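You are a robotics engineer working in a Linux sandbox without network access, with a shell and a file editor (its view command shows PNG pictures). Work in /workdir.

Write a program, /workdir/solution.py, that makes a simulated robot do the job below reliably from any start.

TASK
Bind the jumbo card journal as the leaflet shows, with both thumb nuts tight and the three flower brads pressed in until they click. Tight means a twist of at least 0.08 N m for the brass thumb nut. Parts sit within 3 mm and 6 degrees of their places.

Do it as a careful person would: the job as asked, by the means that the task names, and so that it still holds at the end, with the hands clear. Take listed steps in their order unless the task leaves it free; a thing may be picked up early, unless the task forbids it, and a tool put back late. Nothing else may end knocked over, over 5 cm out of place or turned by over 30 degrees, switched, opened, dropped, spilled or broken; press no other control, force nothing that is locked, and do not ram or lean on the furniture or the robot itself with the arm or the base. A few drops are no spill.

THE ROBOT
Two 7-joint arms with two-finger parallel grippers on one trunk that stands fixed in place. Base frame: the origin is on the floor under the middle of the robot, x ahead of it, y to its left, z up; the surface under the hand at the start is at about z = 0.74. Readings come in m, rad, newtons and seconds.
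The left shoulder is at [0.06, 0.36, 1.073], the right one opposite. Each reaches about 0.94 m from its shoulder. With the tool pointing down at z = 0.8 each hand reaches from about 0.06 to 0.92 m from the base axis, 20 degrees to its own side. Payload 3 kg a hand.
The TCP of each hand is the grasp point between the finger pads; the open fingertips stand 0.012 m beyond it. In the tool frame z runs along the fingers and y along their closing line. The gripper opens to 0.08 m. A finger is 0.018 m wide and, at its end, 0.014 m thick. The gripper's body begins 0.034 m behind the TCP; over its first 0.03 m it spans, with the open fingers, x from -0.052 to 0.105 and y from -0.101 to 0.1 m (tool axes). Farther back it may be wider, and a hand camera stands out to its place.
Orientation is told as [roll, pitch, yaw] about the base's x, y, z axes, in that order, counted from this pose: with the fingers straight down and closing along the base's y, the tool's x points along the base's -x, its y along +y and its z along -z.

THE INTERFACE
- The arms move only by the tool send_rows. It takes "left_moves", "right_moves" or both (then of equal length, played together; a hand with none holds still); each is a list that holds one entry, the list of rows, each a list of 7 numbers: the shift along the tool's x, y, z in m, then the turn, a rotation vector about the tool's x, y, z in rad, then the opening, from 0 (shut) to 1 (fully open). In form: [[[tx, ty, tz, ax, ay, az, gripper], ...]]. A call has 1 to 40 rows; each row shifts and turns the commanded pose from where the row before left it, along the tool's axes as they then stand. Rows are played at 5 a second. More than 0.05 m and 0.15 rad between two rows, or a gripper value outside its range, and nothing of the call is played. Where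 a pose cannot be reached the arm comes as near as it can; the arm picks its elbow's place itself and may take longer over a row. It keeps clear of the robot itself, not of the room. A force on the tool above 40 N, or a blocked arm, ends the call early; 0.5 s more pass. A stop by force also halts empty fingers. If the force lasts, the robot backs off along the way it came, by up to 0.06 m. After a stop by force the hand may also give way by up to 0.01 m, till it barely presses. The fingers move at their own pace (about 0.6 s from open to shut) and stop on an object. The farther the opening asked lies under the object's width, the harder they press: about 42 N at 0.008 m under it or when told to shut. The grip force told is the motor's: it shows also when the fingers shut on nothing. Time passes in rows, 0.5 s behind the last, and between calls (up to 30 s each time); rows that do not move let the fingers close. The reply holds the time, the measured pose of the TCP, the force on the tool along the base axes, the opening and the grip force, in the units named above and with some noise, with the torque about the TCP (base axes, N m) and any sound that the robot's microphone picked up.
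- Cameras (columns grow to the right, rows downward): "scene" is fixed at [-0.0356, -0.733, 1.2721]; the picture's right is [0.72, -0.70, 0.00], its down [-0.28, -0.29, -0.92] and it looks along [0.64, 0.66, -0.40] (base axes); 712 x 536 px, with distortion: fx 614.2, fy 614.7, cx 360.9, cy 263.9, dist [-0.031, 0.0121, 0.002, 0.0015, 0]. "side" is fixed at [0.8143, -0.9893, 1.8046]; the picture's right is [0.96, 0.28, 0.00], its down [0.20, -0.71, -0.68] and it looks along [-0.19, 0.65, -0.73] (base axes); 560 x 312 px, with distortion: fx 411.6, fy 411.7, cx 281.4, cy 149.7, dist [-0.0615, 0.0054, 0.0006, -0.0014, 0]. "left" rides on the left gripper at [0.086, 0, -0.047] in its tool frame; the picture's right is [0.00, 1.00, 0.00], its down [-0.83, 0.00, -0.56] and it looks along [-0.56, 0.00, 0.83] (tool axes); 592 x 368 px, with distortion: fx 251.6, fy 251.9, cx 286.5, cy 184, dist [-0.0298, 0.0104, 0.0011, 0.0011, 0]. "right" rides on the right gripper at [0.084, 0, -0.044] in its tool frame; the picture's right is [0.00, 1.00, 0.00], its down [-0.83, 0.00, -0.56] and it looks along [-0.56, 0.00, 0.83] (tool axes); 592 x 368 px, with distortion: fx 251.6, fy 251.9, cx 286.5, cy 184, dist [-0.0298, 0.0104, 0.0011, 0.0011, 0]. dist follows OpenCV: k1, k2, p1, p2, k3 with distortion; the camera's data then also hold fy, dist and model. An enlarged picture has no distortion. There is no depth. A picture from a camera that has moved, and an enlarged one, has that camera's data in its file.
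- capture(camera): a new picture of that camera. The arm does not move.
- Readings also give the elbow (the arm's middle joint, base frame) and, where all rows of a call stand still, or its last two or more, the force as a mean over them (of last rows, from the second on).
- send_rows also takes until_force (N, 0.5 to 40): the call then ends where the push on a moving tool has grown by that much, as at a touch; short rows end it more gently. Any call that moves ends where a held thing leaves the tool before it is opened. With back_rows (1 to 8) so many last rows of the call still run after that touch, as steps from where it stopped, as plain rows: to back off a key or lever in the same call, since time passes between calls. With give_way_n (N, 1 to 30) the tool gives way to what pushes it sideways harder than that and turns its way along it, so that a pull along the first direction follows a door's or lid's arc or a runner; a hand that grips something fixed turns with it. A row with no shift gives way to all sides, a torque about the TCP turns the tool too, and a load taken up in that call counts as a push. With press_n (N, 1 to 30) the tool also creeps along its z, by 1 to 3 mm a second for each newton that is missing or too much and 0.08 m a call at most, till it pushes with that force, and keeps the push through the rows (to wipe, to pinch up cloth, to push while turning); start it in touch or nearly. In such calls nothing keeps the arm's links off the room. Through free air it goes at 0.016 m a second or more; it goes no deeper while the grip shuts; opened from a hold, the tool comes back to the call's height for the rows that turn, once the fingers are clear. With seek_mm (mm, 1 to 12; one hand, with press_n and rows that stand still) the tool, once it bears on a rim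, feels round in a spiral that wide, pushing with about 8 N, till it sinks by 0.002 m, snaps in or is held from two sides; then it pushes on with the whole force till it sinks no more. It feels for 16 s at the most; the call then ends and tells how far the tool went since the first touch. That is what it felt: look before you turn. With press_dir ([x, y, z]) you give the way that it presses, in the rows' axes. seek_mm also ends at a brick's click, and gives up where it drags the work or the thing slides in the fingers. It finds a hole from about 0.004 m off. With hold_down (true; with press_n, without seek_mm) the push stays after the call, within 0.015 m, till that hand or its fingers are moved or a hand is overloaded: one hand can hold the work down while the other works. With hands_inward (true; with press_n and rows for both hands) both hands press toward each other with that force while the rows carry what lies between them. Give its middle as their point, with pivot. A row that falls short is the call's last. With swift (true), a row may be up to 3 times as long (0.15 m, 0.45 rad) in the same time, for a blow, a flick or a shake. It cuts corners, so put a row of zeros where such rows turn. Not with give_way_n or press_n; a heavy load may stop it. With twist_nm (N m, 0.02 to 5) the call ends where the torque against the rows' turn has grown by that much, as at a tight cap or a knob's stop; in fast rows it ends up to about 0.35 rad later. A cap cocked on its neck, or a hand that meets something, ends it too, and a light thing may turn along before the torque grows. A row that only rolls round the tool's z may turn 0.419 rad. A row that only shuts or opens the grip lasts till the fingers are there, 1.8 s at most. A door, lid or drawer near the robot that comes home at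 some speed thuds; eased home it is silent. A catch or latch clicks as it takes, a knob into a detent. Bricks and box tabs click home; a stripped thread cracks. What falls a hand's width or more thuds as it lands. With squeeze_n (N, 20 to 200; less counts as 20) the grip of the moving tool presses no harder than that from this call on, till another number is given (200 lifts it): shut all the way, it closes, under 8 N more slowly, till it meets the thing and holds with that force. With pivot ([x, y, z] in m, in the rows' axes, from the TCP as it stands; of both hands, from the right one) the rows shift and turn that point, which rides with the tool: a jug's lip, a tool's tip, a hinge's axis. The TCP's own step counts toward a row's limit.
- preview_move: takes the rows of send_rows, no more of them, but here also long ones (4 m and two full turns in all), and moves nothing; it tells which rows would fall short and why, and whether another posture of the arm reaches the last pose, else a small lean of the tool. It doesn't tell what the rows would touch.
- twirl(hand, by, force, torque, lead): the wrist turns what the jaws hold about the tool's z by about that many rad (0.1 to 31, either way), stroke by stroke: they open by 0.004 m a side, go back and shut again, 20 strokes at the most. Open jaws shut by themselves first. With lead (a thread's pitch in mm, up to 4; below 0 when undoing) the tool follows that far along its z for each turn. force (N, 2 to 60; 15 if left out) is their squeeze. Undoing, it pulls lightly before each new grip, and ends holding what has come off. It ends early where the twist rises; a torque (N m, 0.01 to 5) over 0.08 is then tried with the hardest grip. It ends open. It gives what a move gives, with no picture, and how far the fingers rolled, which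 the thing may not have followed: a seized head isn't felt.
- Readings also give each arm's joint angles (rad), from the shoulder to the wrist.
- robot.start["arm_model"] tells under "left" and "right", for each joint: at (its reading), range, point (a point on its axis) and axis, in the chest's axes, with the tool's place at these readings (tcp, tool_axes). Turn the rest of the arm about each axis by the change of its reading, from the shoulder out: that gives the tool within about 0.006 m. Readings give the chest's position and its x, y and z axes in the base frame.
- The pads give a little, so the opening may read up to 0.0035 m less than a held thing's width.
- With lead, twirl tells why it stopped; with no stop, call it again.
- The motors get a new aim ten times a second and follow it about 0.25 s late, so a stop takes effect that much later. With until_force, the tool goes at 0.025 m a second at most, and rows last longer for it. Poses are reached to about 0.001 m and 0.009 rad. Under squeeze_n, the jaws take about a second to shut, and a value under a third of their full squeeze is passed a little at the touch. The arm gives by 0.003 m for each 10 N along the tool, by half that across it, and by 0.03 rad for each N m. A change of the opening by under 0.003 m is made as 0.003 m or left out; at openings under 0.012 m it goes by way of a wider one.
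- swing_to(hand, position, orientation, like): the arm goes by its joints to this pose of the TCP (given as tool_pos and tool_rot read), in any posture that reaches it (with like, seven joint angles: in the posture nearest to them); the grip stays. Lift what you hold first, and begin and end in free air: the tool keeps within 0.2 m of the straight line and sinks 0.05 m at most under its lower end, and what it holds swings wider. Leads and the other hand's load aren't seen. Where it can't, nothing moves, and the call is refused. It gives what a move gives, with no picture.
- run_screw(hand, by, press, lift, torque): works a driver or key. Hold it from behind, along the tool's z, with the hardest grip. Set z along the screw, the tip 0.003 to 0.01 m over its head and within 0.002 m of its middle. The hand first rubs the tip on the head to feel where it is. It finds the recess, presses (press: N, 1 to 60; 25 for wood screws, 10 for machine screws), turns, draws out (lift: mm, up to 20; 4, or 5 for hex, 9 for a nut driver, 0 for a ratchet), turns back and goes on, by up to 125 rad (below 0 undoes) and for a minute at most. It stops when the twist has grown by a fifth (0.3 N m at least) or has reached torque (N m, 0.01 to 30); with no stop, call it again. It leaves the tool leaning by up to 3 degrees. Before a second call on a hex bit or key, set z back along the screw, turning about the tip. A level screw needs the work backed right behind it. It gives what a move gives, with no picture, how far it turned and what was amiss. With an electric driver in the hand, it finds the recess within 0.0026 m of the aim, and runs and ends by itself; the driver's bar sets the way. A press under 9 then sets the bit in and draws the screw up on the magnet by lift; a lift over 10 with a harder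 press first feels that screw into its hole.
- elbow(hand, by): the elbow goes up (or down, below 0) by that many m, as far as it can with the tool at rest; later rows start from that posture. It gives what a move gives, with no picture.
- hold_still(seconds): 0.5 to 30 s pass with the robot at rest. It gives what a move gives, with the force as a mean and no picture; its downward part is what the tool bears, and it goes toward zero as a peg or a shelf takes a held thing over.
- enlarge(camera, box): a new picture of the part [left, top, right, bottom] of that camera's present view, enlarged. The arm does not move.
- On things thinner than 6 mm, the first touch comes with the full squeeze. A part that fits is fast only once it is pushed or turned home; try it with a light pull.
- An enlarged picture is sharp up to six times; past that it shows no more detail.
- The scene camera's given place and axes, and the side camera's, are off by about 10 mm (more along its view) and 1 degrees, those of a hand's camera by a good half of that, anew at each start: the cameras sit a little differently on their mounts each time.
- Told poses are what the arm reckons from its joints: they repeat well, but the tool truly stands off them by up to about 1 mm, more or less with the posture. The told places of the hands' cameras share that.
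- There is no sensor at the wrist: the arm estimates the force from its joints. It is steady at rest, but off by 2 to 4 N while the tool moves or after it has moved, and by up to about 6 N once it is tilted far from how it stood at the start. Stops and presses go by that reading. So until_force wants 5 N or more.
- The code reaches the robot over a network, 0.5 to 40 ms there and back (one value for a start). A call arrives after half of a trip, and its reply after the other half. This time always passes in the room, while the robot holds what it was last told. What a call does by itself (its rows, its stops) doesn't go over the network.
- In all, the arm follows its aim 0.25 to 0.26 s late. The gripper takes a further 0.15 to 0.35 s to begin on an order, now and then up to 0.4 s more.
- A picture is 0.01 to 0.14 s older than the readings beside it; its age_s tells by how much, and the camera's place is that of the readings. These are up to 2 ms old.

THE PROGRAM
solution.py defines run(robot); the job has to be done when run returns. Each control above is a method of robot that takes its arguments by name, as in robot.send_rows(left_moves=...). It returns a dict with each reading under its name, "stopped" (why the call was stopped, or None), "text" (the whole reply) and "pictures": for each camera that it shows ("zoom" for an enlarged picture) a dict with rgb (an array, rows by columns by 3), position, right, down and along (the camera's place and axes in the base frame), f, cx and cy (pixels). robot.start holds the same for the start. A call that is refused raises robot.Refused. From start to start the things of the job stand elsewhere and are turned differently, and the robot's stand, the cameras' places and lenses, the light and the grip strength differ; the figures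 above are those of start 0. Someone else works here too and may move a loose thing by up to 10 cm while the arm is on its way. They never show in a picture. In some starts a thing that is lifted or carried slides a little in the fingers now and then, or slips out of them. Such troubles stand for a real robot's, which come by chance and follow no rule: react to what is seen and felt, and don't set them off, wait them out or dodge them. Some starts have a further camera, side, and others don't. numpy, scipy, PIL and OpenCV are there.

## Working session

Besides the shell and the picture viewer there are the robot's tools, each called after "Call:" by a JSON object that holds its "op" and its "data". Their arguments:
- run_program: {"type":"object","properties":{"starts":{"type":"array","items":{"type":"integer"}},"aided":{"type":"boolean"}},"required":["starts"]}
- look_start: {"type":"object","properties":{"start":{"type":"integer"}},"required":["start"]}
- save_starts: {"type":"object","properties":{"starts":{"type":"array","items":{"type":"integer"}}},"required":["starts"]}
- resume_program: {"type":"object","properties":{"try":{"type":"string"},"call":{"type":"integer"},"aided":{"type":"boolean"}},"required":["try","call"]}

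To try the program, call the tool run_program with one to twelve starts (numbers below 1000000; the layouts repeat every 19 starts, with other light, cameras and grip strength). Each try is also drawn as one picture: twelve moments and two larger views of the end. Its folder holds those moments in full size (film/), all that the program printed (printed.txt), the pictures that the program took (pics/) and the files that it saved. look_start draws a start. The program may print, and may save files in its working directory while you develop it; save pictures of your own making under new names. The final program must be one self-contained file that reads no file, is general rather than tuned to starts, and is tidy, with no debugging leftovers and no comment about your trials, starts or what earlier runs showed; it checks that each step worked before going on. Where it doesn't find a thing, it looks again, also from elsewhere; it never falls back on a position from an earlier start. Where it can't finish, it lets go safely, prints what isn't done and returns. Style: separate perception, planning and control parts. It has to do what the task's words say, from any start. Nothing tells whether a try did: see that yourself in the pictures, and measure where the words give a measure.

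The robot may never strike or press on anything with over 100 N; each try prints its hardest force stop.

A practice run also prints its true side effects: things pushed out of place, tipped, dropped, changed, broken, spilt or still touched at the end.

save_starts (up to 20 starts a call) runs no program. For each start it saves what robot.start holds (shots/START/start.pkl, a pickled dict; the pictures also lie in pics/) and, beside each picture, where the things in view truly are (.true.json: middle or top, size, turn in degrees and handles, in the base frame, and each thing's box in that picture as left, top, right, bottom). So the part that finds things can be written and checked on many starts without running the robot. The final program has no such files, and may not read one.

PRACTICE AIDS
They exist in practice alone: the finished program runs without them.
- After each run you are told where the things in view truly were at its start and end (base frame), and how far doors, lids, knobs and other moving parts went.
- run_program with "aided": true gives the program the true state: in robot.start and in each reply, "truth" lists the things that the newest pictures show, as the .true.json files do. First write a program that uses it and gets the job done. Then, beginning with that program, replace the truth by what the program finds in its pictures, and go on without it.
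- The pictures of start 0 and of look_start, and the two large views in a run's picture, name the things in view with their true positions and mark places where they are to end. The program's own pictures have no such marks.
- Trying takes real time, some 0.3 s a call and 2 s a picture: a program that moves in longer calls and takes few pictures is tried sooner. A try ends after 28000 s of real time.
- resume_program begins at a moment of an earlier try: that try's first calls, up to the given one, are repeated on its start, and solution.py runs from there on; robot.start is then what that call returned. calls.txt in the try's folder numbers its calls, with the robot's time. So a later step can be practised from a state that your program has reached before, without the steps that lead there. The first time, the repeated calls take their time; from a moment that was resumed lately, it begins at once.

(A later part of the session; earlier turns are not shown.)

Call:
{"op": "run_program", "data": {"starts": [20,22,23,24,25,26,27,28,29,32,34,35], "aided": true}}

```text
start 20: the program ran to its end; ended at 1201 s after 1011 calls; force stops 0; side effects: none; picture: runs/015_start20/film.png
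truly, at the start (base frame, m): brown spacer bead middle [0.748, -0.236, 0.754], turned 104.0 degrees; brown spacer bead middle [0.602, -0.236, 0.744], turned -122.0 degrees; green fern page middle [0.612, 0.035, 0.755], turned 174.0 degrees; white spacer bead middle [0.716, -0.267, 0.754], turned -15.0 degrees; white spacer bead middle [0.616, -0.172, 0.754], turned -163.0 degrees; pink aster page middle [0.832, 0.244, 0.755], turned 12.0 degrees; brown spacer bead middle [0.77, -0.438, 0.754], turned 116.0 degrees; brown spacer bead middle [0.477, -0.198, 0.744], turned 144.0 degrees; yellow daisy page middle [0.638, 0.211, 0.755], turned -130.0 degrees; white spacer bead middle [0.725, 0.003, 0.754], turned -82.0 degrees; white spacer bead middle [0.567, -0.403, 0.744], turned 168.0 degrees; blue finch page middle [0.837, 0.065, 0.755], turned -90.0 degrees; brown spacer bead middle [0.521, -0.032, 0.744], turned -17.0 degrees; brown spacer bead middle [0.675, -0.117, 0.754], turned -157.0 degrees; front cover middle [0.837, -0.23, 0.764], turned -90.0 degrees; brass thumb nut middle [0.723, -0.462, 0.75], turned -1.0 degrees
truly, at the end (base frame, m): brown spacer bead middle [0.73, -0.037, 0.757], turned 92.0 degrees; green fern page middle [0.765, -0.08, 0.767], turned -91.0 degrees; white spacer bead middle [0.802, -0.037, 0.788], turned -42.0 degrees; white spacer bead middle [0.73, -0.037, 0.767], turned 157.0 degrees; pink aster page middle [0.765, -0.08, 0.777], turned -91.0 degrees; brown spacer bead middle [0.73, -0.038, 0.799], turned 96.0 degrees; yellow daisy page middle [0.766, -0.08, 0.787], turned -90.0 degrees; white spacer bead middle [0.802, -0.037, 0.767], turned -169.0 degrees; blue finch page middle [0.766, -0.08, 0.798], turned -90.0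 degrees; brown spacer bead middle [0.802, -0.038, 0.757], turned -149.0 degrees; front cover middle [0.767, -0.08, 0.809], turned -89.0 degrees; brass thumb nut middle [0.729, -0.037, 0.814], turned -130.0 degrees; brass thumb nut middle [0.801, -0.037, 0.814], turned -179.0 degrees; flower brad middle [0.726, -0.067, 0.806], turned -123.0 degrees; flower brad middle [0.727, -0.092, 0.806], turned -113.0 degrees; flower brad middle [0.727, -0.117, 0.806], turned -104.0 degrees
The journal is bound: both nuts are tight and the three brads have clicked.

start 22: the program ran to its end; ended at 1389 s after 1091 calls; force stops 0; side effects: none; picture: runs/015_start22/film.png
truly, at the start (base frame, m): brown spacer bead middle [0.681, 0.1, 0.754], turned 103.0 degrees; brown spacer bead middle [0.527, -0.1, 0.744], turned -166.0 degrees; green fern page middle [0.558, 0.155, 0.754], turned 15.0 degrees; white spacer bead middle [0.805, -0.093, 0.754], turned 94.0 degrees; white spacer bead middle [0.395, -0.337, 0.744], turned 141.0 degrees; pink aster page middle [0.873, 0.321, 0.754], turned -146.0 degrees; brown spacer bead middle [0.702, -0.334, 0.754], turned 176.0 degrees; brown spacer bead middle [0.493, -0.012, 0.744], turned -180.0 degrees; yellow daisy page middle [0.609, 0.327, 0.755], turned 26.0 degrees; white spacer bead middle [0.881, -0.083, 0.744], turned -154.0 degrees; white spacer bead middle [0.627, -0.184, 0.754], turned 85.0 degrees; blue finch page middle [0.787, 0.115, 0.755], turned -90.0 degrees; brown spacer bead middle [0.451, -0.352, 0.744], turned -21.0 degrees; brown spacer bead middle [0.424, -0.074, 0.744], turned -2.0 degrees; front cover middle [0.787, -0.18, 0.764], turned -90.0 degrees; brass thumb nut middle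 [0.819, -0.357, 0.757], turned -21.0 degrees
truly, at the end (base frame, m): brown spacer bead middle [0.751, 0.013, 0.757], turned 178.0 degrees; brown spacer bead middle [0.751, 0.013, 0.778], turned -94.0 degrees; green fern page middle [0.716, -0.029, 0.767], turned -90.0 degrees; white spacer bead middle [0.751, 0.013, 0.767], turned 122.0 degrees; white spacer bead middle [0.752, 0.013, 0.788], turned 141.0 degrees; pink aster page middle [0.715, -0.029, 0.777], turned -90.0 degrees; brown spacer bead middle [0.752, 0.013, 0.799], turned 159.0 degrees; brown spacer bead middle [0.68, 0.012, 0.757], turned -138.0 degrees; yellow daisy page middle [0.716, -0.03, 0.787], turned -90.0 degrees; white spacer bead middle [0.68, 0.013, 0.788], turned 118.0 degrees; white spacer bead middle [0.679, 0.013, 0.767], turned 56.0 degrees; blue finch page middle [0.717, -0.029, 0.798], turned -89.0 degrees; brown spacer bead middle [0.68, 0.013, 0.799], turned -32.0 degrees; brown spacer bead middle [0.679, 0.013, 0.778], turned 86.0 degrees; front cover middle [0.716, -0.029, 0.809], turned -90.0 degrees; brass thumb nut middle [0.752, 0.013, 0.814], turned -83.0 degrees
The journal is bound: both nuts are tight and the three brads have clicked.

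start 23: the program ran to its end; ended at 1203 s after 968 calls; force stops 0; side effects: none; picture: runs/015_start23/film.png
truly, at the start (base frame, m): brown spacer bead middle [0.625, -0.087, 0.754], turned 163.0 degrees; brown spacer bead middle [0.458, -0.025, 0.744], turned 156.0 degrees; green fern page middle [0.538, 0.163, 0.755], turned -88.0 degrees; white spacer bead middle [0.779, 0.002, 0.754], turned 61.0 degrees; white spacer bead middle [0.547, 0.014, 0.754], turned 99.0 degrees; pink aster page middle [0.783, 0.358, 0.755], turned 130.0 degrees; brown spacer bead middle [0.707, -0.346, 0.754], turned 179.0 degrees; brown spacer bead middle [0.504, -0.068, 0.744], turned -57.0 degrees; yellow daisy page middle [0.524, 0.359, 0.755], turned 93.0 degrees; white spacer bead middle [0.63, -0.157, 0.754], turned -166.0 degrees; white spacer bead middle [0.499, -0.183, 0.744], turned -156.0 degrees; blue finch page middle [0.737, 0.165, 0.755], turned -90.0 degrees; brown spacer bead middle [0.531, -0.336, 0.754], turned 155.0 degrees; brown spacer bead middle [0.481, -0.273, 0.744], turned 143.0 degrees; front cover middle [0.737, -0.13, 0.764], turned -90.0 degrees; brass thumb nut middle [0.653, -0.247, 0.757], turned 89.0 degrees
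truly, at the end (base frame, m): brown spacer bead middle [0.702, 0.063, 0.757], turned -139.0 degrees; brown spacer bead middle [0.701, 0.063, 0.778], turned -137.0 degrees; green fern page middle [0.665, 0.021, 0.767], turned -90.0 degrees; white spacer bead middle [0.629, 0.063, 0.788], turned 39.0 degrees; white spacer bead middle [0.702, 0.063, 0.767], turned 148.0 degrees; pink aster page middle [0.665, 0.021, 0.777], turned -91.0 degrees; brown spacer bead middle [0.702, 0.064, 0.799], turned -167.0 degrees; brown spacer bead middle [0.629, 0.064, 0.757], turned -31.0 degrees; yellow daisy page middle [0.665, 0.021, 0.787], turned -90.0 degrees; white spacer bead middle [0.63, 0.064, 0.767], turned 170.0 degrees; white spacer bead middle [0.701, 0.063, 0.788], turned -138.0 degrees; blue finch page middle [0.666, 0.021, 0.798], turned -90.0 degrees; brown spacer bead middle [0.63, 0.064, 0.799], turned 152.0 degrees; brown spacer bead middle [0.63, 0.064, 0.778], turned 135.0 degrees; front cover middle [0.666, 0.022, 0.809], turned -90.0 degrees; brass thumb nut middle [0.701, 0.063, 0.814], turned 77.0 degrees
The journal is bound: both nuts are tight and the three brads have clicked.

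start 24: the program ran to its end; ended at 1790 s after 1522 calls; force stops 0; side effects: none; picture: runs/015_start24/film.png
truly, at the start (base frame, m): brown spacer bead middle [0.666, -0.033, 0.754], turned -76.0 degrees; brown spacer bead middle [0.658, -0.248, 0.754], turned -148.0 degrees; green fern page middle [0.643, 0.215, 0.755], turned -90.0 degrees; white spacer bead middle [0.817, 0.016, 0.754], turned -121.0 degrees; white spacer bead middle [0.585, -0.028, 0.754], turned -103.0 degrees; pink aster page middle [0.798, 0.383, 0.755], turned -131.0 degrees; brown spacer bead middle [0.693, -0.237, 0.754], turned -17.0 degrees; brown spacer bead middle [0.441, -0.064, 0.744], turned 122.0 degrees; yellow daisy page middle [0.612, 0.432, 0.755], turned -33.0 degrees; white spacer bead middle [0.853, 0.057, 0.754], turned 101.0 degrees; white spacer bead middle [0.585, -0.13, 0.754], turned -23.0 degrees; blue finch page middle [0.787, 0.215, 0.755], turned -90.0 degrees; brown spacer bead middle [0.503, -0.06, 0.744], turned -114.0 degrees; brown spacer bead middle [0.533, 0.015, 0.744], turned 126.0 degrees; front cover middle [0.787, -0.08, 0.764], turned -90.0 degrees; brass thumb nut middle [0.752, -0.264, 0.757], turned -112.0 degrees
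truly, at the end (base frame, m): brown spacer bead middle [0.751, 0.113, 0.757], turned -47.0 degrees; green fern page middle [0.715, 0.07, 0.767], turned -90.0 degrees; white spacer bead middle [0.752, 0.114, 0.788], turned 1.0 degrees; white spacer bead middle [0.752, 0.114, 0.767], turned -41.0 degrees; pink aster page middle [0.715, 0.07, 0.777], turned -90.0 degrees; yellow daisy page middle [0.716, 0.071, 0.787], turned -90.0 degrees; white spacer bead middle [0.68, 0.113, 0.788], turned -92.0 degrees; blue finch page middle [0.717, 0.071, 0.798], turned -90.0 degrees; brown spacer bead middle [0.68, 0.113, 0.757], turned -177.0 degrees; front cover middle [0.718, 0.071, 0.809], turned -88.0 degrees; brass thumb nut middle [0.752, 0.113, 0.814], turned -121.0 degrees; brass thumb nut middle [0.68, 0.113, 0.814], turned -119.0 degrees; flower brad middle [0.677, 0.059, 0.806], turned -114.0 degrees; flower brad middle [0.676, 0.084, 0.806], turned 48.0 degrees; flower brad middle [0.678, 0.034, 0.806], turned -146.0 degrees
The journal is bound: both nuts are tight and the three brads have clicked.

start 25: the program ran to its end; ended at 1565 s after 1281 calls; force stops 0; side effects: none; picture: runs/015_start25/film.png
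truly, at the start (base frame, m): brown spacer bead middle [0.764, -0.153, 0.754], turned -34.0 degrees; brown spacer bead middle [0.503, -0.159, 0.744], turned -126.0 degrees; green fern page middle [0.593, 0.065, 0.755], turned -90.0 degrees; white spacer bead middle [0.758, -0.09, 0.754], turned -125.0 degrees; white spacer bead middle [0.476, -0.095, 0.744], turned -21.0 degrees; pink aster page middle [0.785, 0.257, 0.755], turned 60.0 degrees; brown spacer bead middle [0.67, -0.341, 0.754], turned 137.0 degrees; brown spacer bead middle [0.383, -0.242, 0.744], turned 25.0 degrees; yellow daisy page middle [0.53, 0.224, 0.755], turned -97.0 degrees; white spacer bead middle [0.773, -0.033, 0.754], turned -112.0 degrees; white spacer bead middle [0.505, -0.405, 0.744], turned 139.0 degrees; blue finch page middle [0.737, 0.065, 0.755], turned -90.0 degrees; brown spacer bead middle [0.44, -0.193, 0.744], turned -31.0 degrees; brown spacer bead middle [0.556, -0.066, 0.754], turned -70.0 degrees; front cover middle [0.737, -0.23, 0.764], turned -90.0 degrees; brass thumb nut middle [0.758, -0.479, 0.747], turned -168.0 degrees
truly, at the end (base frame, m): brown spacer bead middle [0.702, -0.038, 0.757], turned -68.0 degrees; brown spacer bead middle [0.702, -0.038, 0.778], turned -88.0 degrees; green fern page middle [0.666, -0.081, 0.767], turned -90.0 degrees; white spacer bead middle [0.702, -0.038, 0.767], turned -113.0 degrees; white spacer bead middle [0.63, -0.038, 0.767], turned 33.0 degrees; pink aster page middle [0.666, -0.081, 0.777], turned -90.0 degrees; brown spacer bead middle [0.702, -0.038, 0.799], turned 119.0 degrees; brown spacer bead middle [0.63, -0.038, 0.799], turned -4.0 degrees; yellow daisy page middle [0.666, -0.081, 0.787], turned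 -90.0 degrees; white spacer bead middle [0.702, -0.038, 0.788], turned -145.0 degrees; blue finch page middle [0.667, -0.08, 0.798], turned -90.0 degrees; brown spacer bead middle [0.63, -0.038, 0.778], turned 29.0 degrees; brown spacer bead middle [0.63, -0.038, 0.757], turned -14.0 degrees; front cover middle [0.666, -0.08, 0.809], turned -90.0 degrees; brass thumb nut middle [0.63, -0.038, 0.814], turned 144.0 degrees; brass thumb nut middle [0.702, -0.038, 0.814], turned -176.0 degrees
Stopped (brad: it is not found where a hand can take it). Not done: brad.

start 26: the program ran to its end; ended at 1386 s after 1123 calls; force stops 1, the hardest at 40 N; side effects: none; picture: runs/015_start26/film.png
truly, at the start (base frame, m): brown spacer bead middle [0.813, -0.111, 0.754], turned 55.0 degrees; brown spacer bead middle [0.446, -0.404, 0.744], turned 1.0 degrees; green fern page middle [0.631, 0.06, 0.755], turned -173.0 degrees; white spacer bead middle [0.833, -0.044, 0.754], turned 92.0 degrees; white spacer bead middle [0.397, -0.3, 0.744], turned -142.0 degrees; pink aster page middle [0.856, 0.235, 0.755], turned -150.0 degrees; brown spacer bead middle [0.83, -0.314, 0.754], turned -15.0 degrees; brown spacer bead middle [0.554, -0.082, 0.744], turned -40.0 degrees; yellow daisy page middle [0.578, 0.244, 0.755], turned 21.0 degrees; white spacer bead middle [0.854, -0.126, 0.754], turned 20.0 degrees; white spacer bead middle [0.494, 0.031, 0.744], turned -130.0 degrees; blue finch page middle [0.787, 0.065, 0.755], turned -90.0 degrees; brown spacer bead middle [0.568, -0.463, 0.744], turned 136.0 degrees; brown spacer bead middle [0.477, -0.04, 0.744], turned -163.0 degrees; front cover middle [0.787, -0.23, 0.764], turned -90.0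 degrees; brass thumb nut middle [0.876, -0.369, 0.749], turned 165.0 degrees
truly, at the end (base frame, m): brown spacer bead middle [0.68, -0.038, 0.799], turned -95.0 degrees; brown spacer bead middle [0.68, -0.038, 0.778], turned 6.0 degrees; green fern page middle [0.717, -0.08, 0.767], turned -89.0 degrees; white spacer bead middle [0.68, -0.038, 0.788], turned -90.0 degrees; white spacer bead middle [0.68, -0.038, 0.767], turned -159.0 degrees; pink aster page middle [0.717, -0.08, 0.777], turned -90.0 degrees; brown spacer bead middle [0.752, -0.037, 0.778], turned -42.0 degrees; brown spacer bead middle [0.68, -0.038, 0.757], turned -11.0 degrees; yellow daisy page middle [0.717, -0.08, 0.787], turned -89.0 degrees; white spacer bead middle [0.752, -0.037, 0.788], turned 15.0 degrees; white spacer bead middle [0.752, -0.037, 0.767], turned 168.0 degrees; blue finch page middle [0.717, -0.08, 0.798], turned -89.0 degrees; brown spacer bead middle [0.752, -0.037, 0.799], turned 117.0 degrees; brown spacer bead middle [0.752, -0.037, 0.757], turned 141.0 degrees; front cover middle [0.718, -0.08, 0.809], turned -88.0 degrees; brass thumb nut middle [0.68, -0.038, 0.814], turned -89.0 degrees
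The journal is bound: both nuts are tight and the three brads have clicked.

start 27: the program ran to its end; ended at 1426 s after 1185 calls; force stops 0; side effects: none; picture: runs/015_start27/film.png
truly, at the start (base frame, m): brown spacer bead middle [0.802, 0.115, 0.754], turned -134.0 degrees; brown spacer bead middle [0.419, 0.152, 0.744], turned -61.0 degrees; green fern page middle [0.593, 0.265, 0.755], turned -90.0 degrees; white spacer bead middle [0.71, 0.045, 0.754], turned -87.0 degrees; white spacer bead middle [0.419, -0.091, 0.744], turned -10.0 degrees; pink aster page middle [0.784, 0.483, 0.755], turned 141.0 degrees; brown spacer bead middle [0.661, -0.162, 0.754], turned -128.0 degrees; brown spacer bead middle [0.576, 0.119, 0.754], turned 65.0 degrees; yellow daisy page middle [0.522, 0.44, 0.755], turned 47.0 degrees; white spacer bead middle [0.824, 0.058, 0.747], turned 94.0 degrees; white spacer bead middle [0.46, 0.081, 0.744], turned -44.0 degrees; blue finch page middle [0.737, 0.265, 0.755], turned -90.0 degrees; brown spacer bead middle [0.558, -0.058, 0.754], turned -177.0 degrees; brown spacer bead middle [0.43, 0.209, 0.744], turned 46.0 degrees; front cover middle [0.737, -0.03, 0.764], turned -90.0 degrees; brass thumb nut middle [0.727, -0.108, 0.757], turned -86.0 degrees
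truly, at the end (base frame, m): brown spacer bead middle [0.701, 0.164, 0.757], turned -129.0 degrees; brown spacer bead middle [0.702, 0.164, 0.799], turned -18.0 degrees; green fern page middle [0.666, 0.122, 0.767], turned -90.0 degrees; white spacer bead middle [0.702, 0.164, 0.767], turned -15.0 degrees; white spacer bead middle [0.702, 0.164, 0.788], turned 63.0 degrees; pink aster page middle [0.666, 0.121, 0.777], turned -89.0 degrees; brown spacer bead middle [0.63, 0.163, 0.799], turned -159.0 degrees; brown spacer bead middle [0.63, 0.164, 0.757], turned 48.0 degrees; yellow daisy page middle [0.666, 0.121, 0.787], turned -90.0 degrees; white spacer bead middle [0.63, 0.164, 0.788], turned 3.0 degrees; white spacer bead middle [0.63, 0.164, 0.767], turned 3.0 degrees; blue finch page middle [0.667, 0.121, 0.798], turned -90.0 degrees; brown spacer bead middle [0.702, 0.164, 0.778], turned -109.0 degrees; brown spacer bead middle [0.63, 0.163, 0.778], turned 90.0 degrees; front cover middle [0.667, 0.121, 0.809], turned -89.0 degrees; brass thumb nut middle [0.701, 0.163, 0.814], turned -119.0 degrees
The journal is bound: both nuts are tight and the three brads have clicked.

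start 28: the program ran to its end; ended at 1441 s after 1183 calls; force stops 0; side effects: none; picture: runs/015_start28/film.png
truly, at the start (base frame, m): brown spacer bead middle [0.629, -0.094, 0.754], turned -76.0 degrees; brown spacer bead middle [0.56, 0.043, 0.754], turned 169.0 degrees; green fern page middle [0.593, 0.165, 0.755], turned -90.0 degrees; white spacer bead middle [0.759, 0.045, 0.754], turned 44.0 degrees; white spacer bead middle [0.384, -0.237, 0.744], turned -22.0 degrees; pink aster page middle [0.728, 0.327, 0.755], turned 83.0 degrees; brown spacer bead middle [0.691, -0.357, 0.748], turned -16.0 degrees; brown spacer bead middle [0.473, 0.048, 0.744], turned -50.0 degrees; yellow daisy page middle [0.569, 0.331, 0.755], turned -169.0 degrees; white spacer bead middle [0.623, -0.147, 0.754], turned 38.0 degrees; white spacer bead middle [0.502, 0.192, 0.747], turned -83.0 degrees; blue finch page middle [0.737, 0.165, 0.755], turned -90.0 degrees; brown spacer bead middle [0.571, -0.282, 0.754], turned -14.0 degrees; brown spacer bead middle [0.46, 0.008, 0.744], turned 54.0 degrees; front cover middle [0.737, -0.13, 0.764], turned -90.0 degrees; brass thumb nut middle [0.683, -0.238, 0.757], turned 33.0 degrees
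truly, at the end (base frame, m): brown spacer bead middle [0.63, 0.063, 0.757], turned -27.0 degrees; brown spacer bead middle [0.702, 0.064, 0.757], turned 131.0 degrees; green fern page middle [0.667, 0.021, 0.767], turned -89.0 degrees; white spacer bead middle [0.702, 0.064, 0.767], turned 91.0 degrees; pink aster page middle [0.666, 0.02, 0.777], turned -89.0 degrees; brown spacer bead middle [0.63, 0.063, 0.799], turned 108.0 degrees; brown spacer bead middle [0.702, 0.063, 0.778], turned -48.0 degrees; yellow daisy page middle [0.667, 0.021, 0.787], turned -89.0 degrees; white spacer bead middle [0.63, 0.062, 0.767], turned 101.0 degrees; white spacer bead middle [0.63, 0.063, 0.788], turned -62.0 degrees; blue finch page middle [0.667, 0.021, 0.798], turned -89.0 degrees; brown spacer bead middle [0.702, 0.064, 0.799], turned 11.0 degrees; brown spacer bead middle [0.63, 0.063, 0.778], turned 3.0 degrees; front cover middle [0.667, 0.021, 0.809], turned -89.0 degrees; brass thumb nut middle [0.702, 0.063, 0.814], turned 10.0 degrees; brass thumb nut middle [0.63, 0.063, 0.814], turned -6.0 degrees
The journal is bound: both nuts are tight and the three brads have clicked.

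start 29: the program ran to its end; ended at 1863 s after 1452 calls; force stops 0; side effects: none; picture: runs/015_start29/film.png
truly, at the start (base frame, m): brown spacer bead middle [0.796, 0.082, 0.754], turned 112.0 degrees; brown spacer bead middle [0.501, 0.01, 0.744], turned -53.0 degrees; green fern page middle [0.593, 0.165, 0.755], turned -90.0 degrees; white spacer bead middle [0.635, -0.164, 0.754], turned -90.0 degrees; white spacer bead middle [0.366, -0.224, 0.744], turned -77.0 degrees; pink aster page middle [0.741, 0.328, 0.755], turned 91.0 degrees; brown spacer bead middle [0.673, -0.305, 0.754], turned 36.0 degrees; brown spacer bead middle [0.594, -0.14, 0.754], turned 2.0 degrees; yellow daisy page middle [0.566, 0.317, 0.755], turned 102.0 degrees; white spacer bead middle [0.766, 0.026, 0.754], turned 96.0 degrees; white spacer bead middle [0.408, 0.032, 0.744], turned -113.0 degrees; blue finch page middle [0.737, 0.165, 0.755], turned -90.0 degrees; brown spacer bead middle [0.548, -0.177, 0.754], turned 107.0 degrees; brown spacer bead middle [0.553, 0.008, 0.754], turned 169.0 degrees; front cover middle [0.737, -0.13, 0.764], turned -90.0 degrees; brass thumb nut middle [0.84, -0.243, 0.747], turned 70.0 degrees
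truly, at the end (base frame, m): brown spacer bead middle [0.702, 0.063, 0.757], turned 117.0 degrees; brown spacer bead middle [0.701, 0.062, 0.778], turned -80.0 degrees; green fern page middle [0.666, 0.02, 0.767], turned -90.0 degrees; white spacer bead middle [0.701, 0.063, 0.767], turned -125.0 degrees; white spacer bead middle [0.629, 0.063, 0.788], turned -100.0 degrees; pink aster page middle [0.666, 0.02, 0.777], turned -89.0 degrees; brown spacer bead middle [0.63, 0.063, 0.799], turned 16.0 degrees; brown spacer bead middle [0.63, 0.062, 0.778], turned -30.0 degrees; yellow daisy page middle [0.666, 0.021, 0.787], turned -89.0 degrees; white spacer bead middle [0.702, 0.063, 0.788], turned -137.0 degrees; blue finch page middle [0.666, 0.021, 0.798], turned -90.0 degrees; brown spacer bead middle [0.701, 0.063, 0.799], turned 81.0 degrees; brown spacer bead middle [0.63, 0.063, 0.757], turned 106.0 degrees; front cover middle [0.667, 0.021, 0.809], turned -89.0 degrees; brass thumb nut middle [0.629, 0.063, 0.814], turned 27.0 degrees; brass thumb nut middle [0.701, 0.063, 0.814], turned 10.0 degrees
Stopped (brad: it cannot be fitted as it is held). Not done: brad, brad.

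start 32: the program ran to its end; ended at 1500 s after 1186 calls; force stops 0; side effects: none; picture: runs/015_start32/film.png
truly, at the start (base frame, m): brown spacer bead middle [0.809, 0.029, 0.754], turned 12.0 degrees; brown spacer bead middle [0.582, -0.218, 0.754], turned 5.0 degrees; green fern page middle [0.593, 0.165, 0.755], turned -90.0 degrees; white spacer bead middle [0.615, -0.172, 0.754], turned 85.0 degrees; white spacer bead middle [0.557, 0.035, 0.754], turned 157.0 degrees; pink aster page middle [0.73, 0.357, 0.755], turned 89.0 degrees; brown spacer bead middle [0.655, -0.303, 0.754], turned 26.0 degrees; brown spacer bead middle [0.47, 0.04, 0.744], turned -52.0 degrees; yellow daisy page middle [0.593, 0.3, 0.755], turned -90.0 degrees; white spacer bead middle [0.788, -0.013, 0.754], turned 57.0 degrees; white spacer bead middle [0.502, 0.17, 0.744], turned -82.0 degrees; blue finch page middle [0.737, 0.165, 0.755], turned -90.0 degrees; brown spacer bead middle [0.453, -0.231, 0.744], turned 20.0 degrees; brown spacer bead middle [0.373, -0.111, 0.744], turned 103.0 degrees; front cover middle [0.737, -0.13, 0.764], turned -90.0 degrees; brass thumb nut middle [0.789, -0.29, 0.757], turned 8.0 degrees
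truly, at the end (base frame, m): brown spacer bead middle [0.63, 0.064, 0.799], turned 165.0 degrees; brown spacer bead middle [0.63, 0.063, 0.757], turned -20.0 degrees; green fern page middle [0.666, 0.021, 0.767], turned -90.0 degrees; white spacer bead middle [0.702, 0.063, 0.788], turned 57.0 degrees; white spacer bead middle [0.702, 0.063, 0.767], turned 113.0 degrees; pink aster page middle [0.666, 0.021, 0.777], turned -90.0 degrees; brown spacer bead middle [0.702, 0.064, 0.778], turned 16.0 degrees; brown spacer bead middle [0.702, 0.063, 0.757], turned -94.0 degrees; yellow daisy page middle [0.666, 0.021, 0.787], turned -90.0 degrees; white spacer bead middle [0.63, 0.063, 0.788], turned 47.0 degrees; white spacer bead middle [0.63, 0.063, 0.767], turned -110.0 degrees; blue finch page middle [0.667, 0.021, 0.798], turned -90.0 degrees; brown spacer bead middle [0.702, 0.064, 0.799], turned -6.0 degrees; brown spacer bead middle [0.63, 0.063, 0.778], turned 51.0 degrees; front cover middle [0.666, 0.022, 0.809], turned -90.0 degrees; brass thumb nut middle [0.701, 0.063, 0.814], turned -1.0 degrees
The journal is bound: both nuts are tight and the three brads have clicked.

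start 34: the program ran to its end; ended at 1624 s after 1326 calls; force stops 0; side effects: none; picture: runs/015_start34/film.png
truly, at the start (base frame, m): brown spacer bead middle [0.735, -0.03, 0.754], turned -90.0 degrees; brown spacer bead middle [0.623, -0.329, 0.744], turned -43.0 degrees; green fern page middle [0.693, 0.215, 0.755], turned -90.0 degrees; white spacer bead middle [0.735, -0.114, 0.754], turned -90.0 degrees; white spacer bead middle [0.691, -0.21, 0.754], turned 22.0 degrees; pink aster page middle [0.923, 0.386, 0.754], turned -19.0 degrees; brown spacer bead middle [0.899, -0.2, 0.754], turned -48.0 degrees; brown spacer bead middle [0.579, 0.095, 0.744], turned -69.0 degrees; yellow daisy page middle [0.682, 0.407, 0.755], turned -4.0 degrees; white spacer bead middle [0.892, 0.137, 0.754], turned -101.0 degrees; white spacer bead middle [0.527, -0.002, 0.744], turned -164.0 degrees; blue finch page middle [0.837, 0.215, 0.755], turned -90.0 degrees; brown spacer bead middle [0.576, -0.02, 0.744], turned 138.0 degrees; brown spacer bead middle [0.452, -0.113, 0.744], turned 36.0 degrees; front cover middle [0.837, -0.08, 0.764], turned -90.0 degrees; brass thumb nut middle [0.846, -0.171, 0.757], turned 163.0 degrees
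truly, at the end (base frame, m): brown spacer bead middle [0.801, 0.112, 0.757], turned -40.0 degrees; brown spacer bead middle [0.801, 0.112, 0.799], turned 4.0 degrees; green fern page middle [0.765, 0.071, 0.767], turned -90.0 degrees; white spacer bead middle [0.73, 0.114, 0.767], turned -101.0 degrees; white spacer bead middle [0.801, 0.112, 0.788], turned 50.0 degrees; pink aster page middle [0.765, 0.071, 0.777], turned -91.0 degrees; brown spacer bead middle [0.729, 0.113, 0.799], turned -29.0 degrees; brown spacer bead middle [0.73, 0.112, 0.757], turned -15.0 degrees; yellow daisy page middle [0.765, 0.07, 0.787], turned -90.0 degrees; white spacer bead middle [0.73, 0.113, 0.788], turned 5.0 degrees; white spacer bead middle [0.801, 0.113, 0.767], turned -109.0 degrees; blue finch page middle [0.766, 0.07, 0.798], turned -90.0 degrees; brown spacer bead middle [0.801, 0.112, 0.778], turned -169.0 degrees; brown spacer bead middle [0.73, 0.113, 0.778], turned 118.0 degrees; front cover middle [0.765, 0.071, 0.809], turned -90.0 degrees; brass thumb nut middle [0.801, 0.113, 0.814], turned -103.0 degrees
Stopped (brad: it cannot be fitted as it is held). Not done: brad, brad.

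start 35: the program ran to its end; ended at 652 s after 635 calls; force stops 0; side effects: none; picture: runs/015_start35/film.png
truly, at the start (base frame, m): brown spacer bead middle [0.821, 0.19, 0.754], turned -41.0 degrees; brown spacer bead middle [0.499, 0.125, 0.744], turned 88.0 degrees; green fern page middle [0.557, 0.292, 0.754], turned 18.0 degrees; white spacer bead middle [0.685, -0.064, 0.754], turned -90.0 degrees; white spacer bead middle [0.554, 0.041, 0.747], turned 92.0 degrees; pink aster page middle [0.847, 0.457, 0.755], turned 16.0 degrees; brown spacer bead middle [0.86, -0.244, 0.754], turned -165.0 degrees; brown spacer bead middle [0.554, 0.184, 0.747], turned 88.0 degrees; yellow daisy page middle [0.637, 0.486, 0.755], turned 7.0 degrees; white spacer bead middle [0.861, 0.09, 0.754], turned 157.0 degrees; white spacer bead middle [0.518, -0.012, 0.744], turned -85.0 degrees; blue finch page middle [0.787, 0.265, 0.755], turned -90.0 degrees; brown spacer bead middle [0.635, -0.261, 0.744], turned -49.0 degrees; brown spacer bead middle [0.624, 0.168, 0.754], turned 63.0 degrees; front cover middle [0.787, -0.03, 0.764], turned -90.0 degrees; brass thumb nut middle [0.806, -0.164, 0.757], turned 141.0 degrees
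truly, at the end (base frame, m): brown spacer bead middle [0.821, 0.19, 0.754], turned -41.0 degrees; brown spacer bead middle [0.489, 0.074, 0.744], turned 135.0 degrees; green fern page middle [0.557, 0.292, 0.754], turned 18.0 degrees; white spacer bead middle [0.685, -0.064, 0.754], turned -90.0 degrees; white spacer bead middle [0.554, 0.041, 0.747], turned 92.0 degrees; pink aster page middle [0.847, 0.457, 0.755], turned 16.0 degrees; brown spacer bead middle [0.86, -0.244, 0.754], turned -165.0 degrees; brown spacer bead middle [0.554, 0.184, 0.747], turned 88.0 degrees; yellow daisy page middle [0.637, 0.486, 0.755], turned 7.0 degrees; white spacer bead middle [0.861, 0.09, 0.754], turned 157.0 degrees; white spacer bead middle [0.518, -0.012, 0.744], turned -85.0 degrees; blue finch page middle [0.787, 0.265, 0.755], turned -90.0 degrees; brown spacer bead middle [0.635, -0.261, 0.744], turned -49.0 degrees; brown spacer bead middle [0.624, 0.168, 0.754], turned 63.0 degrees; front cover middle [0.787, -0.03, 0.764], turned -90.0 degrees; brass thumb nut middle [0.806, -0.164, 0.757], turned 141.0 degrees
Stopped (brown bead: it cannot be fitted as it is held). Not done: brown bead, brown bead, green page, white bead, white bead, pink page, brown bead, brown bead, yellow page, white bead, white bead, blue page, brown bead, brown bead, front cover, nut, nut, brad, brad, brad.
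```

```bash
cd /workdir; for d in runs/015_start*; do echo "== $d $(tail -1 $d/log.txt)"; grep -h MISHAP $d/log.txt | sed 's/ @.*//' | sort | uniq -c; done; head -60 runs/015_start35/log.txt | cut -c1-140
```

```text
== runs/015_start20 END @1011 t1201 w47.0
== runs/015_start22 END @1091 t1389 w49.5
      1   MISHAP it cannot be fitted as it is held
      1   MISHAP it slipped out of the fingers
      2   MISHAP the fingers met something beside it
== runs/015_start23 END @968 t1204 w46.9
== runs/015_start24 END @1522 t1790 w60.3
     10   MISHAP it cannot be fitted as it is held
      1   MISHAP it does not go into its place
      4   MISHAP the fingers did not close on it
== runs/015_start25 END @1281 t1566 w54.3
== runs/015_start26 END @1123 t1386 w52.7
      1   MISHAP it cannot be fitted as it is held
      1   MISHAP it does not go into its place
      1   MISHAP the hand did not arrive
== runs/015_start27 END @1185 t1426 w51.1
      6   MISHAP it cannot be fitted as it is held
== runs/015_start28 END @1183 t1441 w61.1
      1   MISHAP it does not go into its place
      1   MISHAP it no longer lies where it was seen
== runs/015_start29 END @1452 t1863 w59.3
      7   MISHAP it cannot be fitted as it is held
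      2   MISHAP it does not go into its place
      1   MISHAP it slipped out of the fingers
      1   MISHAP the fingers met something beside it
      1   MISHAP the hand was stopped on its way
== runs/015_start32 END @1186 t1500 w53.9
      2   MISHAP it cannot be fitted as it is held
      1   MISHAP it does not go into its place
      2   MISHAP it no longer lies where it was seen
== runs/015_start34 END @1326 t1624 w50.7
     10   MISHAP it cannot be fitted as it is held
== runs/015_start35 END @635 t652 w10.5
      8   MISHAP it cannot be fitted as it is held
      1   MISHAP it no longer lies where it was seen
      1   MISHAP it slipped out of the fingers
      1   MISHAP the hand was stopped on its way
mount [85.64, 1.74, -39.58] s1.00/212 @8
mount [80.58, 0.38, -39.28] s1.00/238 @15
SURVEY @15 t7 w0.1
 card green page [0.557, 0.29, 0.75] 107 7.3 s0.97/198 @48
 card pink page [0.847, 0.455, 0.75] 106 0.7 s0.96/255 @48
 card yellow page [0.637, 0.485, 0.75] 97 0.6 s1.00/228 @48
 card blue page [0.787, 0.264, 0.75] 0 0.5 s0.95/262 @48
 card front cover [0.785, -0.032, 0.761] 0 0.5 s0.88/615 @48
 found None [0.672, 0.429, 0.757] None @61
 found None [0.647, 0.426, 0.757] None @71
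 found brown bead [0.821, 0.19, 0.754] 0.4 @82
 found brown bead [0.554, 0.184, 0.747] 90.0 @92
 found brown bead [0.624, 0.168, 0.754] 0.4 @102
 found brown bead [0.499, 0.125, 0.744] 0.4 @112
 found white bead [0.86, 0.09, 0.755] 0.3 @121
 found white bead [0.554, 0.041, 0.747] 90.2 @132
 found white bead [0.517, -0.012, 0.745] 0.5 @142
 found white bead [0.685, -0.064, 0.754] 0.2 @156
 found brad [0.502, -0.071, 0.749] 0.4 @166
 found brad [0.551, -0.134, 0.749] 0.2 @176
 found nut [0.806, -0.164, 0.757] 0.4 @186
 found nut [0.879, -0.2, 0.746] 0.3 @195
 found brad [0.5, -0.22, 0.749] 0.5 @205
 found brown bead [0.86, -0.244, 0.754] 0.3 @214
 found brown bead [0.634, -0.261, 0.744] 0.3 @225
STEP 0 brown bead @225 t185 w2.9
 try [0.499, 0.125, 0.744] 0.4 L final [0, 0, -75] [0, 0, -16] c0.6 @225 t185 w3.0
  mark [1.7, 5.43, 0.47] s0.90/216 @239
  below [0.33, -0.22, -0.06] s1.00/86 @243
  shut 13.4 [0.34, 0.46, -0.56]
  inhand [0.08, 0.19, 8.39] d [0.08, 0.19, -0.61] [0.0, 1.1, 0.0] s1.00/54 @249
  MISHAP it cannot be fitted as it is held @249 t220 w3.4
  lower True [0.04, 0.24, 0.28] [1.7, 0.7, -0.4] gap 13.4
 found brown bead [0.489, 0.075, 0.745] 0.5 @265
 try [0.489, 0.075, 0.745] 0.5 L final [0, 0, -90] [0, 0, -16] c0.6 @265 t236 w3.7
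  mark [1.71, 5.54, 0.45] s0.87/216 @276
  below [0.31, 0.3, -0.24] s1.00/86 @279
  shut 13.4 [0.69, 0.0, -0.01]
  inhand [-0.62, 0.13, 8.25] d [-0.62, 0.13, -0.75] [0.2, 0.1, -0.0] s1.00/54 @285
  MISHAP it cannot be fitted as it is held @285 t262 w4.2
  lower True [0.36, 0.28, 0.17] [-0.4, -0.1, -0.7] gap 13.4
 found brown bead [0.489, 0.075, 0.745] 0.4 @301
 try [0.489, 0.075, 0.745] 0.4 L final [0, 0, -60] [0, 0, -16] c0.6 @301 t279 w4.5
  mark [1.2, 5.25, 0.66] s0.75/216 @312
  below [0.68, -0.01, -0.36] s0.98/86 @315
  shut 13.4 [0.47, 0.94, 0.03]
  inhand [-1.16, 0.14, 8.77] d [-1.16, 0.14, -0.23] [0.2, 0.2, 0.0] s0.98/54 @322
  MISHAP it cannot be fitted as it is held @322 t305 w5.0
  lower True [0.26, -0.13, 0.44] [0.6, 1.1, 0.1] gap 13.4
 found brown bead [0.49, 0.075, 0.744] 0.4 @340
 try [0.49, 0.075, 0.744] 0.4 L final [0, 0, -120] [0, 0, -16] c0.6 @340 t324 w5.4
  mark [1.14, 5.32, 0.77] s0.77/216 @349
  below [0.0, 0.0, 0.0] s0.00/86 @352
  MISHAP it no longer lies where it was seen @352 t339 w5.6
 found None [0.49, 0.075, 0.744] None @363
SURVEY @363 t351 w5.8
 card green page [0.557, 0.29, 0.75] 107 7.3 s0.98/205 @399
 card pink page [0.847, 0.455, 0.75] 106 0.7 s0.96/257 @399
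 card yellow page [0.637, 0.485, 0.75] 97 0.6 s1.00/227 @399
 card blue page [0.787, 0.264, 0.751] 0 0.6 s0.95/257 @399
```

```bash
cd /workdir && for d in runs/015_start*; do echo "== $d"; grep -h mount $d/log.txt | tr '\n' ' '; echo; grep -h "mark" $d/log.txt | sed -n '1,4p' | sed 's/ @.*//' | tr '\n' ' '; echo;  grep -h "mark" $d/log.txt | tail -2 | sed 's/ @.*//' | tr '\n' ' '; echo; done
```

```text
== runs/015_start20
mount [83.79, -3.09, -42.54] s0.99/268 @8 mount [91.19, -1.64, -44.85] s1.00/268 @15 
  mark [-0.39, -2.41, 0.09] s0.86/165   mark [-0.35, -2.19, -0.09] s0.89/168   mark [-0.72, -2.34, 0.88] s0.79/205   mark [-0.71, -2.39, 0.92] s0.78/206 
  mark [0.74, -1.47, 0.0] s1.00/84   mark [2.49, -3.01, -0.41] s1.00/84 
== runs/015_start22
mount [90.86, 2.24, -53.68] s1.00/288 @9 mount [81.11, 4.35, -49.48] s1.00/288 @15 
  mark [-1.93, -0.53, 0.2] s0.89/192   mark [-2.25, -0.53, 0.07] s0.82/192   mark [-2.58, -0.16, -0.22] s0.90/168   mark [-2.46, -0.44, 0.34] s0.92/157 
  mark [-1.21, -0.23, -0.12] s1.00/84   mark [-0.31, 0.15, -0.01] s1.00/84 
== runs/015_start23
mount [80.49, 7.14, -47.34] s0.99/288 @8 mount [85.71, -3.88, -45.93] s1.00/288 @14 
  mark [-0.43, -2.66, -0.07] s0.90/145   mark [-1.03, -1.56, 0.02] s0.89/192   mark [-0.47, -2.0, 0.62] s0.89/144   mark [-0.73, -2.62, 0.12] s0.93/132 
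  mark [0.69, -1.47, -0.46] s0.99/84   mark [-1.73, -0.8, -0.42] s1.00/84 
== runs/015_start24
mount [89.19, -1.03, -47.26] s1.00/288 @9 mount [88.87, -5.94, -54.04] s1.00/288 @16 
  mark [-0.13, 2.98, -0.18] s0.87/168   mark [-0.27, 3.19, 0.4] s0.82/168   mark [-0.62, 3.36, -0.35] s0.93/192   mark [-0.8, 3.35, 0.11] s0.91/192 
  mark [3.33, 1.79, 0.07] s1.00/84   mark [2.34, 3.52, -0.33] s1.00/84 
== runs/015_start25
mount [83.05, 4.87, -51.71] s0.99/288 @8 mount [85.75, 2.43, -44.38] s1.00/288 @14 
  mark [-0.01, -0.34, -0.17] s0.92/216   mark [-0.49, -0.11, 0.18] s0.91/216   mark [-0.66, 0.56, 0.17] s0.74/192   mark [-0.38, 0.25, 0.5] s0.78/216 
  mark [1.06, -1.1, -0.01] s1.00/84   mark [0.82, -0.79, 0.14] s1.00/84 
== runs/015_start26
mount [80.34, 1.04, -45.89] s1.00/288 @9 mount [83.22, -3.83, -47.42] s1.00/288 @15 
  mark [-0.03, -1.0, 0.32] s0.92/168   mark [-0.27, -1.16, 0.72] s0.85/181   mark [-0.93, -1.53, 0.73] s0.90/170   mark [-0.92, -1.63, 1.02] s0.76/147 
  mark [2.55, -2.12, 0.01] s0.88/84   mark [3.19, -2.53, -0.4] s1.00/84 
== runs/015_start27
mount [83.6, -5.72, -39.15] s1.00/210 @9 mount [81.42, -7.76, -42.71] s1.00/288 @16 
  mark [-0.21, 3.09, 0.51] s0.86/168   mark [0.13, 2.84, 0.48] s0.88/168   mark [0.01, 3.32, 0.69] s0.89/160   mark [-0.19, 3.04, 0.43] s0.93/162 
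  mark [2.59, 2.39, -0.47] s1.00/84   mark [3.42, 2.16, -0.46] s1.00/84 
== runs/015_start28
mount [86.94, -0.89, -53.13] s0.99/288 @9 mount [83.14, 2.78, -39.92] s1.00/232 @15 
  mark [-0.07, -1.24, 0.25] s0.91/168   mark [0.04, -1.7, -0.15] s0.89/156   mark [-0.09, -1.35, -0.44] s0.91/145   mark [-0.29, -1.62, -0.1] s0.90/145 
  mark [1.86, -1.16, 0.26] s1.00/84   mark [-1.96, -0.73, -0.51] s0.98/84 
== runs/015_start29
mount [76.45, 4.02, -45.61] s1.00/288 @9 mount [81.18, -0.31, -52.19] s1.00/288 @15 
  mark [-0.25, 2.14, 0.29] s0.84/168   mark [-0.22, 2.8, 0.36] s0.87/149   mark [-0.7, 2.63, 0.74] s0.83/94   mark [-0.44, 2.48, 1.35] s0.79/62 
  mark [1.71, 1.75, 0.0] s1.00/84   mark [1.6, 2.01, -0.23] s0.95/84 
== runs/015_start32
mount [84.14, 3.81, -53.77] s0.98/288 @9 mount [93.22, 0.7, -55.96] s1.00/288 @16 
  mark [0.31, 0.6, -0.02] s0.93/216   mark [-0.27, 0.41, 0.26] s0.92/216   mark [-0.3, 2.07, 0.71] s0.92/170   mark [-0.25, 1.65, 0.22] s0.92/168 
  mark [-0.38, 1.92, -0.02] s1.00/84   mark [0.03, 1.65, 0.04] s1.00/84 
== runs/015_start34
mount [88.87, -1.38, -47.94] s0.99/288 @9 mount [82.72, -4.29, -35.99] s0.99/172 @16 
  mark [0.09, 2.12, 0.49] s0.91/168   mark [-0.41, 1.86, 0.66] s0.86/168   mark [-0.72, 2.65, 1.66] s0.93/194   mark [-0.43, 2.05, 1.11] s0.93/170 
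  mark [-0.35, 3.06, -0.12] s1.00/84   mark [-0.55, 3.03, -0.06] s1.00/84 
== runs/015_start35
mount [85.64, 1.74, -39.58] s1.00/212 @8 mount [80.58, 0.38, -39.28] s1.00/238 @15 
  mark [1.7, 5.43, 0.47] s0.90/216   mark [1.71, 5.54, 0.45] s0.87/216   mark [1.2, 5.25, 0.66] s0.75/216   mark [1.14, 5.32, 0.77] s0.77/216 
  mark [1.16, 5.27, 0.62] s0.76/216   mark [1.66, 5.55, 0.06] s0.93/216 
```

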